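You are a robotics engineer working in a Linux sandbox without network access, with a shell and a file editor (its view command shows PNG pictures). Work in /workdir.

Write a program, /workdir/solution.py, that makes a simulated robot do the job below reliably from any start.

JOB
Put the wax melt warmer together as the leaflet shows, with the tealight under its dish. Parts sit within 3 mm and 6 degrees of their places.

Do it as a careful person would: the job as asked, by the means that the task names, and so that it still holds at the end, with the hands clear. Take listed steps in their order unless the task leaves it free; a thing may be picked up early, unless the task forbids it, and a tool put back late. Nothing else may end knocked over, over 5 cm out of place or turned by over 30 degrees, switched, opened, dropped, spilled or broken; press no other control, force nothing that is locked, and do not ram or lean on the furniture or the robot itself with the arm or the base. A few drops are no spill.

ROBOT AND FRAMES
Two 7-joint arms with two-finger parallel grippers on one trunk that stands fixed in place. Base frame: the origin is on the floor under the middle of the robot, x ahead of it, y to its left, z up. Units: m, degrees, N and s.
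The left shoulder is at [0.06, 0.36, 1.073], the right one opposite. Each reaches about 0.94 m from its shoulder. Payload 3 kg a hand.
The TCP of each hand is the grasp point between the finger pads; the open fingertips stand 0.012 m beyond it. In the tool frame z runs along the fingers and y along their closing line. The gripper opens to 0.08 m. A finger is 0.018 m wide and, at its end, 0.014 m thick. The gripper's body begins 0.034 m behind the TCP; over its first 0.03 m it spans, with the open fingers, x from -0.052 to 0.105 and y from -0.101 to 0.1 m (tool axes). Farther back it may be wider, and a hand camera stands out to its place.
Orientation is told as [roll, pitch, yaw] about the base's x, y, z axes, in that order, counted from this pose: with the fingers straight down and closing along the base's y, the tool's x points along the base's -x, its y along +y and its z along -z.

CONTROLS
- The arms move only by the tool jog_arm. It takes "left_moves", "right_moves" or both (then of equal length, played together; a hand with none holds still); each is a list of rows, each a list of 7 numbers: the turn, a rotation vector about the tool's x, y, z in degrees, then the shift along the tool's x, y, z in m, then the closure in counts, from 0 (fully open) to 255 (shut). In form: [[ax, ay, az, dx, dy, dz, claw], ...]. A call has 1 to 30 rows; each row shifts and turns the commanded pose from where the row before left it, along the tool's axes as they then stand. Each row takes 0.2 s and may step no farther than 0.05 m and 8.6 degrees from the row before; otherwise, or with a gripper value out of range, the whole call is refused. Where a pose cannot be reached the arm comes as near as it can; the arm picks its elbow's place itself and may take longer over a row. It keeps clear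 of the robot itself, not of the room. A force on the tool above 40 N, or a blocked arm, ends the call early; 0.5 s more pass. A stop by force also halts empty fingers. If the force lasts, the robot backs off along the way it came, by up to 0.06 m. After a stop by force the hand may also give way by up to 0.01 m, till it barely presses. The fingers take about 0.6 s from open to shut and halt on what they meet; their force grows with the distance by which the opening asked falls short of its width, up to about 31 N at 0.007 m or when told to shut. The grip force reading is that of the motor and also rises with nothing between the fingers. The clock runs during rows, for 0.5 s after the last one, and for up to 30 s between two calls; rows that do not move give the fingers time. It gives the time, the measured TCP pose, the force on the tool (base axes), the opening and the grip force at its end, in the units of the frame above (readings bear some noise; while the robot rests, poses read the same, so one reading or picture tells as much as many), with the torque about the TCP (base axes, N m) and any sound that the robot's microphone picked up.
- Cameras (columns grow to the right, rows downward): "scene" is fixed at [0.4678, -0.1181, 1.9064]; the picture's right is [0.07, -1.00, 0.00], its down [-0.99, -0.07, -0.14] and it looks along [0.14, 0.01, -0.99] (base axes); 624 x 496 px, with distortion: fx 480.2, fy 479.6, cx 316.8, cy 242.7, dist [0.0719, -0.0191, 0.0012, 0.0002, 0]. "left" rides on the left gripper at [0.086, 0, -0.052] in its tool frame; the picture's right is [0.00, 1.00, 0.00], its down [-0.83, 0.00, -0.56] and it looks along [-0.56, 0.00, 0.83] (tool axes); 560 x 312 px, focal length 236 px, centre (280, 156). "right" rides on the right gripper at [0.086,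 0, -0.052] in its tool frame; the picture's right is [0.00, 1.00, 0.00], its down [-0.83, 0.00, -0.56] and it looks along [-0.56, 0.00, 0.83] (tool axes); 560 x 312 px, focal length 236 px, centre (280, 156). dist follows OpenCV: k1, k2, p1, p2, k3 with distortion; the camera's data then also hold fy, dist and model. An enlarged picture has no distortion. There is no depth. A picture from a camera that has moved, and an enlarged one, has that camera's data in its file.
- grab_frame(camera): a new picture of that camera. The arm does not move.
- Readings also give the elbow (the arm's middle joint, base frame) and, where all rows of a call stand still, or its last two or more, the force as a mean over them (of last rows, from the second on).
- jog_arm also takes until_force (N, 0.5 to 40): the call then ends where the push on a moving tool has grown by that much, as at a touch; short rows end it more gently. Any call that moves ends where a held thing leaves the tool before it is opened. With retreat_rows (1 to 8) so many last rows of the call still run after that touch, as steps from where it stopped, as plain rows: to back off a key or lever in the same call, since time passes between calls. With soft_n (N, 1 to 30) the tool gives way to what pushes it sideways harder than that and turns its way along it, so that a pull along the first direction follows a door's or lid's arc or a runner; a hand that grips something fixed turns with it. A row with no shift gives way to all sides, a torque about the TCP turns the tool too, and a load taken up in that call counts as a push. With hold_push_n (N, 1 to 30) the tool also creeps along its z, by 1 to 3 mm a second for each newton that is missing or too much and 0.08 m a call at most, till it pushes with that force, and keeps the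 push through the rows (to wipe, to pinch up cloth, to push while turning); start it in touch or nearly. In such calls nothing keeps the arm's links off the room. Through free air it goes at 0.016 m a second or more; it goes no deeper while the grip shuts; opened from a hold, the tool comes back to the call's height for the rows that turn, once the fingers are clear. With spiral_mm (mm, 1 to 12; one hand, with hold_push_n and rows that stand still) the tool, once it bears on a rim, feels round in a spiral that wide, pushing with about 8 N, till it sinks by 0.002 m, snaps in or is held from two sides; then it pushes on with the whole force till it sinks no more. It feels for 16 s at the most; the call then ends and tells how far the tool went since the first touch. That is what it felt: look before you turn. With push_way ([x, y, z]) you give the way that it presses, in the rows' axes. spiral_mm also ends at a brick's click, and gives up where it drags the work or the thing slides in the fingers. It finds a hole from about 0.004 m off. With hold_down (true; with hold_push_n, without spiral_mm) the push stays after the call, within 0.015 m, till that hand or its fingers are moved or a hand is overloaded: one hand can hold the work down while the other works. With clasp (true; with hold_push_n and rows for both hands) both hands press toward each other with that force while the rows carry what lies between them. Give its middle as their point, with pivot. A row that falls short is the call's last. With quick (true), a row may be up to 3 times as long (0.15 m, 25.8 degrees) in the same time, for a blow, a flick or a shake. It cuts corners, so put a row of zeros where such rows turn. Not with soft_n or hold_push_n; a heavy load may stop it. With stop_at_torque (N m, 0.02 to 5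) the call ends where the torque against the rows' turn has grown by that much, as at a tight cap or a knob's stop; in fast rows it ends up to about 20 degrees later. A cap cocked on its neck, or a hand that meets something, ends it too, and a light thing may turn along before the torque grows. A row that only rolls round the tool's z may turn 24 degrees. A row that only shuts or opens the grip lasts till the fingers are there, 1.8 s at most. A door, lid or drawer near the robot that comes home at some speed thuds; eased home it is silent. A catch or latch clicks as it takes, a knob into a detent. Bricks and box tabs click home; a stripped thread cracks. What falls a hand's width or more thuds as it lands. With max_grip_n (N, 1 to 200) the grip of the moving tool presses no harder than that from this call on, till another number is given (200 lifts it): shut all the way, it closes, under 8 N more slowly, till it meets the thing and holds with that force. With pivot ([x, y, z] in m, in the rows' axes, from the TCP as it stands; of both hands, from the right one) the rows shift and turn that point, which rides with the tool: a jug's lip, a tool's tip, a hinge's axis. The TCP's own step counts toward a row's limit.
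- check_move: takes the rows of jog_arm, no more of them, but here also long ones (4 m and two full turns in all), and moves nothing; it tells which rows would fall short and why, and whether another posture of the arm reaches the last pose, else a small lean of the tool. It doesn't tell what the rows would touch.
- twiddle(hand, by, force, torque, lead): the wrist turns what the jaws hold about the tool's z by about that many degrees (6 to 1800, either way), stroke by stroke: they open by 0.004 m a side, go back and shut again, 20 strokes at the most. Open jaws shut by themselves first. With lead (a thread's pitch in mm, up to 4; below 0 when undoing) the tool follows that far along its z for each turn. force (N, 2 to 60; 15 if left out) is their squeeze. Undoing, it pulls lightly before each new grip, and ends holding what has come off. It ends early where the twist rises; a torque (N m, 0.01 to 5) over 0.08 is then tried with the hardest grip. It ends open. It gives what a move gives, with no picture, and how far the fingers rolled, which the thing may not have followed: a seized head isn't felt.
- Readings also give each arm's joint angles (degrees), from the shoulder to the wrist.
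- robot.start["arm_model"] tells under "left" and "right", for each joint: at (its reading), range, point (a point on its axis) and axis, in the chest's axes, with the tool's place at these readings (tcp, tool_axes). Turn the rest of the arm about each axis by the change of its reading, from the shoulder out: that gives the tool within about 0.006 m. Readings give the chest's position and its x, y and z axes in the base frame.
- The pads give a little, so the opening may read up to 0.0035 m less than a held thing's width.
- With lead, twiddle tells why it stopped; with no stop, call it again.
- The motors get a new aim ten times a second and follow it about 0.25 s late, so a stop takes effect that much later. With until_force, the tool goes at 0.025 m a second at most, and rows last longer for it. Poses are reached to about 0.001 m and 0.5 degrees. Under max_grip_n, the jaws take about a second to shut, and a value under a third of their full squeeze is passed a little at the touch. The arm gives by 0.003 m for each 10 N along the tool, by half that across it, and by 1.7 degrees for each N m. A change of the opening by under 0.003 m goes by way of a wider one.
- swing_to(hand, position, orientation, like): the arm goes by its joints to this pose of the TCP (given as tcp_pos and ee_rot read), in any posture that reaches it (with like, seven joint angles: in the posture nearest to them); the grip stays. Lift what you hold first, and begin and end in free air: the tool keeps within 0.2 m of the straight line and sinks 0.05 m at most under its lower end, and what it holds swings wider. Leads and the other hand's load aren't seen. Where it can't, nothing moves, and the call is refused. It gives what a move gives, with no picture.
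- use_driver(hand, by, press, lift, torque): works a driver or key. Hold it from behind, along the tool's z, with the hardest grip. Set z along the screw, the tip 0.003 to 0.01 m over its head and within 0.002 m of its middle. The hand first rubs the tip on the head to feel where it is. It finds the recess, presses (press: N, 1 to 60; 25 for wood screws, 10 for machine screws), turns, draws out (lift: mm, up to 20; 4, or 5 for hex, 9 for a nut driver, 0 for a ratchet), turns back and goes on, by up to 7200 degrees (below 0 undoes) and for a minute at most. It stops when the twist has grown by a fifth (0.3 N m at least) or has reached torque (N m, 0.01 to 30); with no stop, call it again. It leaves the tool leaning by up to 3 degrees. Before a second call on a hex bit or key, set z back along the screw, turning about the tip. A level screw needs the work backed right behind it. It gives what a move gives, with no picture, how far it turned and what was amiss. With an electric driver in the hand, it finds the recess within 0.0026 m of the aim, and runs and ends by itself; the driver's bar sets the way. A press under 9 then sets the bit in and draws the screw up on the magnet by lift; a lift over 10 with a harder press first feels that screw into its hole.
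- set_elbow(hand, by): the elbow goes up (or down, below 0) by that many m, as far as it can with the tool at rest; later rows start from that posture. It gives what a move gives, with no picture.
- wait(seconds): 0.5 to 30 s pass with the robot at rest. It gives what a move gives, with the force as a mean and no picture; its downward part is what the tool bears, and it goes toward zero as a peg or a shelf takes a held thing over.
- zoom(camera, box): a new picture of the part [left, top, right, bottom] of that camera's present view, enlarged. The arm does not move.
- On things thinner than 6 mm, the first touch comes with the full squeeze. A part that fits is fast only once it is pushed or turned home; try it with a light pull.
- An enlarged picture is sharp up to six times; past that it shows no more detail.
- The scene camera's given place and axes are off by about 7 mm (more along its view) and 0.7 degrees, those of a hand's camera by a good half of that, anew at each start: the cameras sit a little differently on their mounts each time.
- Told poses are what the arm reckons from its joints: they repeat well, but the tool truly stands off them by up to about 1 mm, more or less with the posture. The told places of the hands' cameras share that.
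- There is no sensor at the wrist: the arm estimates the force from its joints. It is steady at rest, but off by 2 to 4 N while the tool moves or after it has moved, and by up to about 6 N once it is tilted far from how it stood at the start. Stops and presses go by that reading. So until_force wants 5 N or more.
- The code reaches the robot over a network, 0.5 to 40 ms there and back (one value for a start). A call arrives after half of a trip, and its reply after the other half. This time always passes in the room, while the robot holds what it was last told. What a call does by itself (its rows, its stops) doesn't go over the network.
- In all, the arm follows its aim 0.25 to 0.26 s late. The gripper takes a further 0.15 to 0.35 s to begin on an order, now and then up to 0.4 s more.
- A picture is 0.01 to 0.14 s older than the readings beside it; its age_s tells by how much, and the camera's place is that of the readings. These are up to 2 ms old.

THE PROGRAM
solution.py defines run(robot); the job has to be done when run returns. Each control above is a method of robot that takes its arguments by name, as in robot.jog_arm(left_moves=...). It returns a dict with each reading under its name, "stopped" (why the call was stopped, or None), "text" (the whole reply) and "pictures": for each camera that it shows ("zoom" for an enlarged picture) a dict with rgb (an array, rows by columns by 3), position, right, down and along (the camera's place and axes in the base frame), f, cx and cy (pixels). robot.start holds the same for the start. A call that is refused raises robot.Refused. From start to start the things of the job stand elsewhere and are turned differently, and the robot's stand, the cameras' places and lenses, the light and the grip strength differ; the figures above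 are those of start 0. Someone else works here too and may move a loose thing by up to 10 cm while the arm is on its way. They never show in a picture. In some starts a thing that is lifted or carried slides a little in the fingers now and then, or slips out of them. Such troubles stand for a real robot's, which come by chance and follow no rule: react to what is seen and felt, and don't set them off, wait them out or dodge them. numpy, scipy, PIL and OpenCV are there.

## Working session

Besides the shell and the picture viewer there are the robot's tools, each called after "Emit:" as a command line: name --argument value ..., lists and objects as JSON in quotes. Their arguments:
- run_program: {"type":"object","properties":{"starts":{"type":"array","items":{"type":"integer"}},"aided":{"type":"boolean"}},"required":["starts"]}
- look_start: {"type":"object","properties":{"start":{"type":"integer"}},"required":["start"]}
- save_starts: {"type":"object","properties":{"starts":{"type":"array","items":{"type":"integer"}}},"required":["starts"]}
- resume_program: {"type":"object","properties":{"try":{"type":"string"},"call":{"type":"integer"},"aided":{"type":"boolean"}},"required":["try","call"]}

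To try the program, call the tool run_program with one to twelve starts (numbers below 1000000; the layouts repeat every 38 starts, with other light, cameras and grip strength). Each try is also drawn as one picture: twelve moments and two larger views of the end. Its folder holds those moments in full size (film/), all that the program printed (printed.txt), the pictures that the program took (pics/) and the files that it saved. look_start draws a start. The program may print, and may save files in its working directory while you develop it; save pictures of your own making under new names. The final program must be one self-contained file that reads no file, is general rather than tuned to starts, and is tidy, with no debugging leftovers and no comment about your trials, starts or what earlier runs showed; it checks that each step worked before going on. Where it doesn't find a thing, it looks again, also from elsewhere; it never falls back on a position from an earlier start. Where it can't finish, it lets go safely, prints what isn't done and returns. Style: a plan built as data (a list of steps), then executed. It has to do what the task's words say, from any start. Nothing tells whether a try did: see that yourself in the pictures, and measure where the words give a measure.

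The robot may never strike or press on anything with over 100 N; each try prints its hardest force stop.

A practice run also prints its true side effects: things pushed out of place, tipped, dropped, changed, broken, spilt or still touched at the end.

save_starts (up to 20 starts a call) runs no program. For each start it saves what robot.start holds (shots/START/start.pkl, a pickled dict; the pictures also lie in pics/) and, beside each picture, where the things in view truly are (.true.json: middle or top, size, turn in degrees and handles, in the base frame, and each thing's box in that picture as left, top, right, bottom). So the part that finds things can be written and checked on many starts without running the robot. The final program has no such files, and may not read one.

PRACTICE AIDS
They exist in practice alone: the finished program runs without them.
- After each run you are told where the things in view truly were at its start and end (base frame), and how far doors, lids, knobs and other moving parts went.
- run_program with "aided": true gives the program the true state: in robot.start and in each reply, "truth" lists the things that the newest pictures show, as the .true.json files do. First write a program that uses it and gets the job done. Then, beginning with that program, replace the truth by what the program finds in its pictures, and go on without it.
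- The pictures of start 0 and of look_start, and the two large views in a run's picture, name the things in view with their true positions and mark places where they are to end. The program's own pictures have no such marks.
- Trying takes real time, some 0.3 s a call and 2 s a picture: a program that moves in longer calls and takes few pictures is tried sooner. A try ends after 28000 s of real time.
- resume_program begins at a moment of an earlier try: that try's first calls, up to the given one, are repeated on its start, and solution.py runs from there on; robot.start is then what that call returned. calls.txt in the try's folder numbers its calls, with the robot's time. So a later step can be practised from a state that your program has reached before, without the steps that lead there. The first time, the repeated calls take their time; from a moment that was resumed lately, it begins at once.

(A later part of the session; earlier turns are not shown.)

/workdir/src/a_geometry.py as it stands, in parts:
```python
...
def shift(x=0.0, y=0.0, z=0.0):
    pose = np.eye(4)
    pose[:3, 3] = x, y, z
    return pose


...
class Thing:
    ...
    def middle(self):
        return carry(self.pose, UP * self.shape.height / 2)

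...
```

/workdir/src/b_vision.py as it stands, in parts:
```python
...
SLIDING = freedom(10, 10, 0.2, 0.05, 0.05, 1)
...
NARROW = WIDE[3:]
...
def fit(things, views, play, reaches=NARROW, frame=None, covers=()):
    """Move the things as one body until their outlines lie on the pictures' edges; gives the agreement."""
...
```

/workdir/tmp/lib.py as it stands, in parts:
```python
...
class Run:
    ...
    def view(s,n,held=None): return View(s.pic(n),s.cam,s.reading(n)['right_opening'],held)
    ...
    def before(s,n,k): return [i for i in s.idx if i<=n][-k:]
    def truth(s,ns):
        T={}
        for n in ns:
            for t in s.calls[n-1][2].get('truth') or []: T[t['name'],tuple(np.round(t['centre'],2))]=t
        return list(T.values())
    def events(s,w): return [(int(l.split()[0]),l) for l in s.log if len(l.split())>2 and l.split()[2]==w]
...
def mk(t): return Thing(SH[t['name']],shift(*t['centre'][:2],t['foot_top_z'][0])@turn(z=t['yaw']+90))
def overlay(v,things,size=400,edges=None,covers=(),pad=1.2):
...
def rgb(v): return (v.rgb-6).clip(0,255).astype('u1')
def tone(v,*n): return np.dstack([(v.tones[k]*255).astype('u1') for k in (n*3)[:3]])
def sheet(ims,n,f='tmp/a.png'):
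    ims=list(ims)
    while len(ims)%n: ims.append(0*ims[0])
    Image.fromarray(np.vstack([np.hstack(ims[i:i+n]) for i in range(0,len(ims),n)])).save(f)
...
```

```bash
cd /workdir && cat > tmp/lg <<'E'
#!/bin/bash
# lg run pattern [width]
grep -E "$2" /workdir/runs/$1/log.txt | grep -v "changed by as much" | sed -E 's/ \([0-9.]+s\)//; s/\[ +/[/g; s/  +/ /g' | cut -c1-${3:-200}
E
chmod +x tmp/lg; for s in 9 2 24; do echo == $s; tmp/lg 009_start$s "measure_load|foot|pick|PRINT S|MOVED|stopped|text|examine|sitting" | head -42; done; echo == 0;  tmp/lg 009_start0 "measure_load|foot|pick|MOVED|text|sitting"
```

```text
== 9
 37 61.0 examine tealight@[680 -316 921] t1.2/0 e[0.7 -1.1 0.2] | t0.86 t0.94 t0.86 t0.74 t0.98
 51 77.3 pick tealight@[680 -316 921] t1.2/0 e[0.6 -0.6 0.5] off[-0.7 -0.3 -0.3] open 0.0372 | t0.96 t0.80
 54 83.4 measure_load tealight@[827 -229 956] t0.6/1 e[0.6 -0.7 0.6] slid [0.3 -0.2 0.4] [0.2 -0.3 -0. ] TRUE slid [0.3 0.1 0.6 -5.5] | t0.92
 58 89.0 lower [826. -228.2 947.2] yaw11 tilt7 s0.667 foot [-0. 0.8 16.2] | 
 75 113.1 examine leg@[710 -149 981] t0.3/0 e[1.3 -0.7 17.2] | l0.56 l0.58 l0.57 l0.56 l0.57
 87 127.1 pick leg@[711 -148 981] t0.3/0 e[2.1 0.5 17.2] off[-0.5 -0.4 -0.3] open 0.0086 | l0.57 l0.71
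 90 132.9 measure_load leg@[876 -232 995] t1.7/1 e[0.7 -0.6 17.1] slid [0.8 0.1 0.2] [-0.2 1.6 0. ] TRUE slid [-0.8 0.3 0.5 2.4] | l0.84
 92 136.0 lower [874.3 -232.2 1012.1] yaw15 tilt18 s0.686 foot [50.3 0.1 22.3] | 
 96 139.1 measure_load leg@[875 -232 994] t1.5/1 e[0.2 -0.8 16.4] slid [0.9 0.2 0.1] [-0.3 1.7 0.1] TRUE slid [-0.3 0.7 0.4 2.9] | l0.78
 99 143.2 lower [874.1 -232.6 1012.3] yaw15 tilt20 s0.678 foot [50.9 0. 21.9] | 
103 146.3 measure_load leg@[875 -232 994] t1.2/2 e[0.1 -1.2 15.9] slid [0.7 0.1 0.1] [-0.3 1.3 0.1] TRUE slid [0.5 1. -0.3 3.4] | l0.78
106 150.4 lower [873.9 -232.1 1012. ] yaw16 tilt21 s0.674 foot [50.7 0.1 21.4] | 
108 152.5 PRINT Setback: the brass leg does not go into its place
133 208.0 measure_load leg@[876 -232 1000] t1.2/8 e[-4.8 -1. 17.7] slid [0.9 0.2 0.1] [0.1 1.7 -0.1] TRUE slid [-1.4 -0. 2.2 6.3] | l0.80
137 213.0 lower [875.1 -231.3 1013.1] yaw14 tilt22 s0.673 foot [49.1 0.3 23.4] | 
141 216.2 measure_load leg@[881 -230 995] t6.7/10 e[1.6 0.2 1.7] slid [-4.1 -0.4 -0. ] [0.6 -7.5 -0.3] TRUE slid [-6.2 -0.3 -13.2 6.2] | l1.00
144 222.0 lower [873.5 -232.1 997.8] yaw14 tilt15 s0.692 foot [49.7 -0.2 7.4] | 
161 246.4 examine leg@[705 -99 982] t0.5/0 e[1.1 -0.9 18. ] | l0.57 l0.55 l0.57 l0.57 l0.57
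172 257.0 pick leg@[705 -98 982] t0.5/0 e[1.2 -0.2 18. ] off[-0.2 -0.6 0.1] open 0.0087 | l0.43 l0.58
175 263.0 measure_load leg@[799 -272 993] t3.1/1 e[-0.4 -0.7 17.3] slid [1.5 0.2 0.7] [-0.2 2.9 0. ] TRUE slid [0.4 -0.4 0. 8.5] | l0.84
178 267.1 lower [798.3 -271.4 1013. ] yaw12 tilt3 s0.660 foot [-25.6 -43.4 22.5] | 
182 270.2 measure_load leg@[797 -271 994] t3.5/0 e[-1.6 -1.5 15.8] slid [2. -0.5 0.7] [0.4 3.6 -0. ] TRUE slid [1.6 -0.4 -0.2 7.6] | l0.80
186 275.5 lower [798.2 -270.8 1012.9] yaw12 tilt6 s0.648 foot [-25.6 -43. 21.1] | 
190 278.7 measure_load leg@[797 -271 994] t2.6/0 e[-1.9 -1. 16.1] slid [1.3 -0.2 0.4] [0.3 2.4 -0. ] TRUE slid [4.2 -1.2 -0.5 7.6] | l0.83
194 283.8 lower [799.2 -270.5 1013.1] yaw12 tilt9 s0.638 foot [-24.6 -42.9 21.6] | 
196 285.9 PRINT Setback: the brass leg does not go into its place
199 294.3 PRINT Setback: the fingers do not hold the brass leg
228 338.1 examine leg@[700 -49 982] t0.1/0 e[0.4 -1.4 17.9] | l0.57 l0.52 l0.57 l0.58 l0.56
242 352.4 pick leg@[701 -48 982] t0.1/0 e[0.7 -0.3 17.9] off[-0.6 -0.3 0. ] open 0.0087 | l0.47 l0.61
245 359.1 measure_load leg@[798 -271 994] t3.6/0 e[-0.5 -1.4 16.9] slid [1.9 0.3 0.9] [-0.3 3.6 0. ] TRUE slid [0.7 1.1 -0.1 0.2] | l0.84
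247 362.3 lower [799.1 -271.3 1012.9] yaw8 tilt4 s0.658 foot [-24.6 -43. 22.3] | 
251 365.5 measure_load leg@[798 -271 994] t2.8/0 e[-1. -1.3 15.6] slid [1.5 -0.4 0.5] [0.2 2.8 -0. ] TRUE slid [2.6 0.5 -0.6 0.6] | l0.80
253 368.8 lower [799. -271.4 1012.6] yaw8 tilt7 s0.647 foot [-24. -43.7 21.1] | 
257 372.0 measure_load leg@[797 -271 994] t2.6/0 e[-1.5 -1.3 15.9] slid [1.5 0.4 0.4] [-0.1 2.8 0. ] TRUE slid [4.9 0.8 -0.7 0.6] | l0.79
260 376.0 lower [799.7 -271.2 1012.7] yaw9 tilt10 s0.637 foot [-24.2 -43.1 21.5] | 
262 378.1 PRINT Setback: the brass leg does not go into its place
268 391.5 PRINT Setback: the fingers do not hold the brass leg
== 2
 37 61.4 examine tealight@[750 -397 921] t0.5/0 e[-0.3 0.9 -0.4] | t0.91 t0.91 t0.92 t0.84 t1.00
 43 67.6 TRUTH MOVED white tealight [0.75, -0.398, 0.921] -58.0 -> [0.788, -0.431, 0.921] -61.0 0
 43 67.6 pick tealight@[749 -397 921] t0.5/0 e[-38.7 34.1 -0.4] off[0.8 -0.2 40. ] open 0.052 | t0.00
 43 67.6 PRINT Setback: the tealight is no longer where it was
 72 115.2 examine tealight@[787 -430 921] t0.2/0 e[-0.7 1.2 -0. ] | t0.91 t0.90 t0.87 t1.00 t0.75
 84 128.6 pick tealight@[787 -430 921] t0.2/0 e[-0.9 0.7 -0.1] off[-0.2 0.3 0.3] open 0.0371 | t1.00 t0.75
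 87 134.8 measure_load tealight@[680 -276 955] t0.7/1 e[-1.1 0.4 0.1] slid [0. 0.5 -0.4] [-0.2 0.3 -0. ] TRUE slid [-0.1 0.6 -0.2 -0.7] | t0.89
 91 140.5 lower [679.6 -277. 945.5] yaw3 tilt0 s0.542 foot [0.3 -0.4 16.8] | 
108 166.0 examine leg@[545 -74 963] t0.3/0 e[-0.3 1. -0.6] | l0.72 l0.52 l0.73 l0.74 l0.72
118 180.3 pick leg@[543 -79 963] t0.3/0 e[-2.5 -4.1 -0.6] off[2.4 5.8 0.3] open 0.0248 | l0.73 l0.67
118 180.3 PRINT Setback: the brass leg is no longer where it was
147 230.4 examine leg@[544 -74 981] t0.2/0 e[-0.6 1.3 16.6] | l0.55 l0.55 l0.56 l0.55 l0.56
161 247.2 pick leg@[545 -74 981] t0.2/0 e[-0. 1. 16.6] off[0. -0.1 0.1] open 0.0085 | l0.49 l0.65
164 254.2 measure_load leg@[659 -323 991] t4.2/0 e[-1.5 0.3 15.4] slid [2.2 0. 1. ] [-0.1 4.3 -0. ] TRUE slid [0.3 0.4 -0.2 -0.2] | l0.87
167 258.4 lower [662. -322. 1011.5] yaw7 tilt5 s0.518 foot [-23.6 -43.3 21.6] | 
171 261.6 measure_load leg@[660 -322 993] t2.9/1 e[-2. 0.7 15.2] slid [1.6 -0.3 0.5] [0.3 3. -0. ] TRUE slid [2.9 -0.4 -0.2 1.4] | l0.80
173 264.9 lower [660.5 -322.5 1011.4] yaw7 tilt8 s0.505 foot [-24.7 -43.6 21.2] | 
177 268.1 measure_load leg@[657 -323 993] t4.4/1 e[-3.7 0.2 14.9] slid [2.4 0.1 0.5] [-0. 4.6 0. ] TRUE slid [4.8 -0.1 -0.5 1.9] | l0.81
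181 273.1 lower [661.8 -322.5 1011.5] yaw7 tilt12 s0.490 foot [-24.5 -43.3 21. ] | 
183 275.2 PRINT Setback: the brass leg does not go into its place
207 323.8 measure_load leg@[659 -323 994] t2.9/2 e[-3.9 0.3 14.9] slid [1.6 0.1 0.2] [-0.2 3.1 0. ] TRUE slid [8. 0. -1.3 6.6] | l0.77
211 328.8 lower [662.5 -322.2 1011.2] yaw7 tilt15 s0.479 foot [-24. -43.3 21.2] | 
215 332.0 measure_load leg@[659 -323 993] t3.0/3 e[-4.5 0.1 15.2] slid [1.6 -0.2 0.1] [0.2 3.1 -0. ] TRUE slid [10.4 -0.1 -1.7 9. ] | l0.74
219 337.0 lower [662.1 -322.4 1011.6] yaw7 tilt18 s0.468 foot [-25.3 -43.9 21.8] | 
223 340.2 measure_load leg@[659 -323 993] t2.5/3 e[-4.9 -0.6 13.9] slid [1.3 0.1 -0. ] [-0. 2.6 0. ] TRUE slid [11.8 0.6 -3. 10. ] | l0.77
227 344.5 lower [663. -322.5 1014.5] yaw7 tilt21 s0.460 foot [-24. -43.4 24.3] | 
229 346.7 PRINT Setback: the brass leg does not go into its place
253 397.7 measure_load leg@[658 -323 994] t4.6/4 e[-3.8 0.4 11.6] slid [2.6 -0.1 -0.1] [0.2 4.6 -0.1] TRUE slid [14.1 -0.5 -2.7 10.9] | l0.74
257 403.4 lower [659.7 -321.9 1011.3] yaw7 tilt26 s0.441 foot [-25.4 -43. 17.5] | 
261 406.6 measure_load leg@[656 -323 993] t1.7/3 e[-8.3 -1. 16.3] slid [0.8 -0.7 -0.2] [0.4 1.8 -0.2] TRUE slid [16.2 -0.3 -3. 12.4] | l0.72
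265 411.0 lower [664.7 -321.7 1016.3] yaw7 tilt28 s0.441 foot [-25.3 -43.2 26.4] | 
269 414.2 measure_load leg@[664 -323 993] t4.7/6 e[-2.7 0.5 10. ] slid [2.7 0. -0.5] [0.7 4.9 -0.3] TRUE slid [19.2 -1.3 -5.3 13. ] | l0.73
273 419.9 lower [660.8 -323.7 1010.9] yaw8 tilt33 s0.422 foot [-25.2 -43.6 15.5] | 
275 422.0 PRINT Setback: the brass leg does not go into its place
== 24
 37 58.0 examine tealight@[689 -322 920] t1.2/0 e[0.6 0.8 -0.7] | t0.89 t0.94 t0.89 t0.79 t0.99
 43 64.5 TRUTH MOVED white tealight [0.688, -0.323, 0.921] 178.0 -> [0.615, -0.385, 0.921] 178.0 0
 43 64.5 pick tealight@[689 -322 920] t1.2/0 e[74. 63. -0.7] off[-0.7 -0.2 40. ] open 0.052 | t0.00
 43 64.5 PRINT Setback: the tealight is no longer where it was
 72 112.6 examine tealight@[616 -385 920] t1.0/0 e[0.6 0.3 -0.6] | t0.89 t0.92 t0.91 t1.00 t0.82
 86 127.5 pick tealight@[616 -385 921] t1.0/0 e[0.8 0.4 -0.5] off[-0.7 0.5 -0.8] open 0.0371 | t0.98 t0.96
 89 134.6 measure_load tealight@[827 -280 954] t1.1/1 e[-0.1 0.7 0.1] slid [0.4 0.1 -0.4] [-0.5 0.8 0.1] TRUE slid [-0.6 -0.1 0.3 0.5] | t0.74
 93 140.1 lower [826.9 -279.2 945.3] yaw-15 tilt9 s0.658 foot [0.1 -0.1 17. ] | 
110 164.2 examine leg@[675 -153 980] t0.2/0 e[0.4 1.4 16. ] | l0.56 l0.51 l0.55 l0.55 l0.55
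124 180.6 pick leg@[677 -152 980] t0.2/0 e[1.5 1.8 16. ] off[-0.4 -0.3 -0.1] open 0.0086 | l0.52 l0.58
127 187.2 measure_load leg@[866 -310 993] t4.8/24 e[13.5 0.4 12.5] slid [2.4 -0.1 0.2] [-0.2 4.8 0. ] TRUE slid [12.2 -0.1 -6.2 3.4] | l0.63
131 193.6 lower [863.5 -308.7 979.8] yaw-2 tilt20 s0.656 foot [47.7 -1.7 -9.2] | 
142 209.5 PRINT Setback: the brass leg does not sit in its place
169 254.3 examine leg@[837 -308 936] t90.1/90 e[-0.1 1.3 -1.2] | l0.81 l0.77 l0.99 l1.00 l0.98
175 264.4 examine leg@[673 -103 980] t0.1/0 e[0.3 1.5 15.8] | l0.55 l0.50 l0.52 l0.54 l0.50
188 277.6 pick leg@[675 -102 980] t0.1/0 e[2.1 1.8 15.8] off[-1.3 -0.7 0.3] open 0.0086 | l0.55 l0.59
191 284.9 measure_load leg@[868 -308 994] t1.2/36 e[22.5 3.7 10.3] slid [0.5 0.2 0.1] [-0.1 1.2 0. ] TRUE slid [18.3 -0.8 -10.7 -11.2] | l0.48
195 291.2 lower [865.1 -309. 988.8] yaw6 tilt17 s0.668 foot [49.3 -0.3 0.1] | 
206 306.6 not sitting tealight@[827 -279 939] t9.3/9 e[0.1 0.6 -0.2]
206 306.6 PRINT Setback: the brass leg does not sit in its place
227 342.9 not sitting tealight@[827 -279 939] t9.0/9 e[0.2 0.9 -0.3]
233 351.4 examine tealight@[827 -278 934] t169.9/9 e[0.2 1.8 -4.8] | t0.59 t0.95 t0.96 t0.98 t0.93
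233 351.4 PRINT Setback: the hand cannot get at the tealight
254 387.8 not sitting tealight@[827 -279 938] t9.1/9 e[0.2 0.9 -0.5]
260 396.3 examine tealight@[827 -278 934] t170.1/9 e[0.1 1.7 -4.9] | t0.62 t0.97 t0.96 t0.98 t0.95
260 396.3 PRINT Setback: the hand cannot get at the tealight
== 0
 48 72.5 pick tealight@[760 -221 921] t1.0/0 e[0.3 0.3 -0. ] off[0.3 -0.3 -0.3] open 0.0367 | t1.00 t0.98
 51 77.9 measure_load tealight@[644 -267 954] t0.9/1 e[0. -0. 0.6] slid [-0.1 -0.3 -0.2] [-0.1 -0.9 0. ] TRUE slid [-0.4 -0. 0.4 -0.1] | t0.89
 54 82.3 lower [644.6 -266.8 944.9] yaw12 tilt1 s0.514 foot [0. 0.3 16.5] | 
 85 122.5 pick leg@[531 -126 964] t0.1/0 e[-0.1 0.3 -0.3] off[-0.5 0.4 0.2] open 0.0092 | l0.71 l0.72
 88 129.4 measure_load leg@[671 -308 993] t0.5/0 e[-0.7 0.6 -0.7] slid [0.1 0.5 0.1] [-0. 0.3 0. ] TRUE slid [-0.6 0.2 -0.3 -0.1] | l0.98
 92 135.9 lower [671.7 -308.6 994.8] yaw1 tilt1 s0.539 foot [50.4 0.1 5.8] | 
120 173.1 pick leg@[533 -75 964] t0.0/0 e[0.6 0.7 -0.5] off[-1. -0.7 0.7] open 0.0092 | l0.70 l0.70
123 179.5 measure_load leg@[594 -268 994] t0.9/0 e[0.1 0.7 -0.1] slid [0.4 0.4 -0.7] [-0.2 0.8 -0. ] TRUE slid [-0.3 -0.2 -0.3 0.7] | l0.98
127 184.7 lower [593.5 -269.8 1008.8] yaw5 tilt1 s0.472 foot [-24.8 -43.1 20.2] | 
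131 187.9 measure_load leg@[593 -270 993] t0.2/0 e[-1.6 0.3 1.1] slid [0.1 0.1 1.2] [-0.1 0.1 0. ] TRUE slid [-0.6 0.1 0. -0.3] | l1.00
135 194.1 lower [595.4 -269.8 994.9] yaw5 tilt0 s0.472 foot [-25. -43.6 7.1] | 
166 235.0 pick leg@[534 -25 963] t0.1/0 e[0.4 0.7 -0.9] off[0.3 -0.1 -0. ] open 0.0092 | l0.67 l0.74
169 242.0 measure_load leg@[666 -222 994] t1.0/1 e[-0.4 0.8 -0.6] slid [0.4 0.2 -0.3] [-0.4 0.8 0. ] TRUE slid [-0.3 -0.4 -0. -0.2] | l1.00
173 248.8 lower [667.5 -222. 994.3] yaw25 tilt1 s0.549 foot [-25.1 43.6 5.8] | 
204 289.1 pick ring@[721 -18 928] t0.1/0 e[-0.1 0.2 -0.1] y0.3 off[0.4 0. 0.8] open 0.0303 | r0.90 r0.82
208 298.3 measure_load ring@[642 -266 1030] t0.4/0 e[-1. 0.7 -0.6] y0.3 slid [0.1 0. -0.1] [-0.1 -0. -0.1] TRUE slid [-0.9 -0.7 -0.7 0.1] | r0.89
212 304.6 lower [637.1 -220.9 1011.5] yaw10 tilt0 s0.527 foot [0.2 0.4 92.5] | 
```

```bash
cd /workdir && tmp/lg 009_start0 "inspect" 600 | sed -n 6,7p; cat > tmp/x.py <<'E'
from lib import *
q=Run('009_start2');ims=[]
for n in q.before(118,2):
    v=q.view(n);t=min([mk(t) for t in q.truth([n]) if 'brass' in t['name']],key=lambda t:t.middle[1]);t.pose=shift(0,.001)@t.pose
    ims+=[np.hstack([rgb(v),overlay(v,[t],312)])]
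    m=t.middle
    for re in NARROW: fit([t],[v],SLIDING,[re]);P(n,(t.middle-m)*1e3)
q=Run('009_start0');n=q.events('inspect')[5][0]
for n in q.before(n,2):
    v=q.view(n);ims+=[np.hstack([rgb(v),tone(v,'brass','wax','black')[:,124:436]])]
q=Run('009_start24')
for n in q.before(169,2):
    v=q.view(n);ims+=[np.hstack([rgb(v),tone(v,'brass','wax','black')[:,124:436]])]
sheet(ims,2)
E
python tmp/x.py
```

```text
223 319.8 inspect base@[644 -266 920] t0.1/0 e[0.2 0.6 -0.7] y0.2; leg@[672 -309 965] t0.4/0 e[0. 0.4 -0.7]; leg@[667 -222 965] t0.4/0 e[-0.4 0.1 -0.7]; leg@[594 -269 965] t0.1/0 e[-0.1 0.8 -0.6]; ring@[644 -267 1005] t0.3/0 e[-0.6 0.4 -0.7] y0.5 | b0.92 b0.96 b0.75 t0.00 l0.97 l1.00 l1.00 r0.93
244 361.9 inspect base@[644 -266 920] t0.0/0 e[0.1 0.5 -0.6] y0.1; leg@[672 -309 965] t0.3/0 e[-0. 0.3 -0.7]; leg@[667 -222 965] t0.7/0 e[-0.5 0. -0.9]; leg@[594 -269 965] t0.3/0 e[0. 0.8 -0.6]; ring@[644 -267 1005] t0.2/0 e[-0.7 0.3 -0.7] y0.1 | b0.80 b0.68 b0.90 t0.00 l1.00 l0.97 l0.98 r0.94
114 [-0.6 -0.8 -0. ]
114 [-0.6 -0.8 -0. ]
114 [-0.6 -0.8  0. ]
114 [-0.6 -0.8  0. ]
114 [-0.6 -0.8  0. ]
118 [-3.6 -7.8 -0. ]
118 [-3.8 -8.5 -0. ]
118 [-4.  -8.8 -0. ]
118 [-3.9 -8.7 -0. ]
118 [-4.  -8.8 -0. ]
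```

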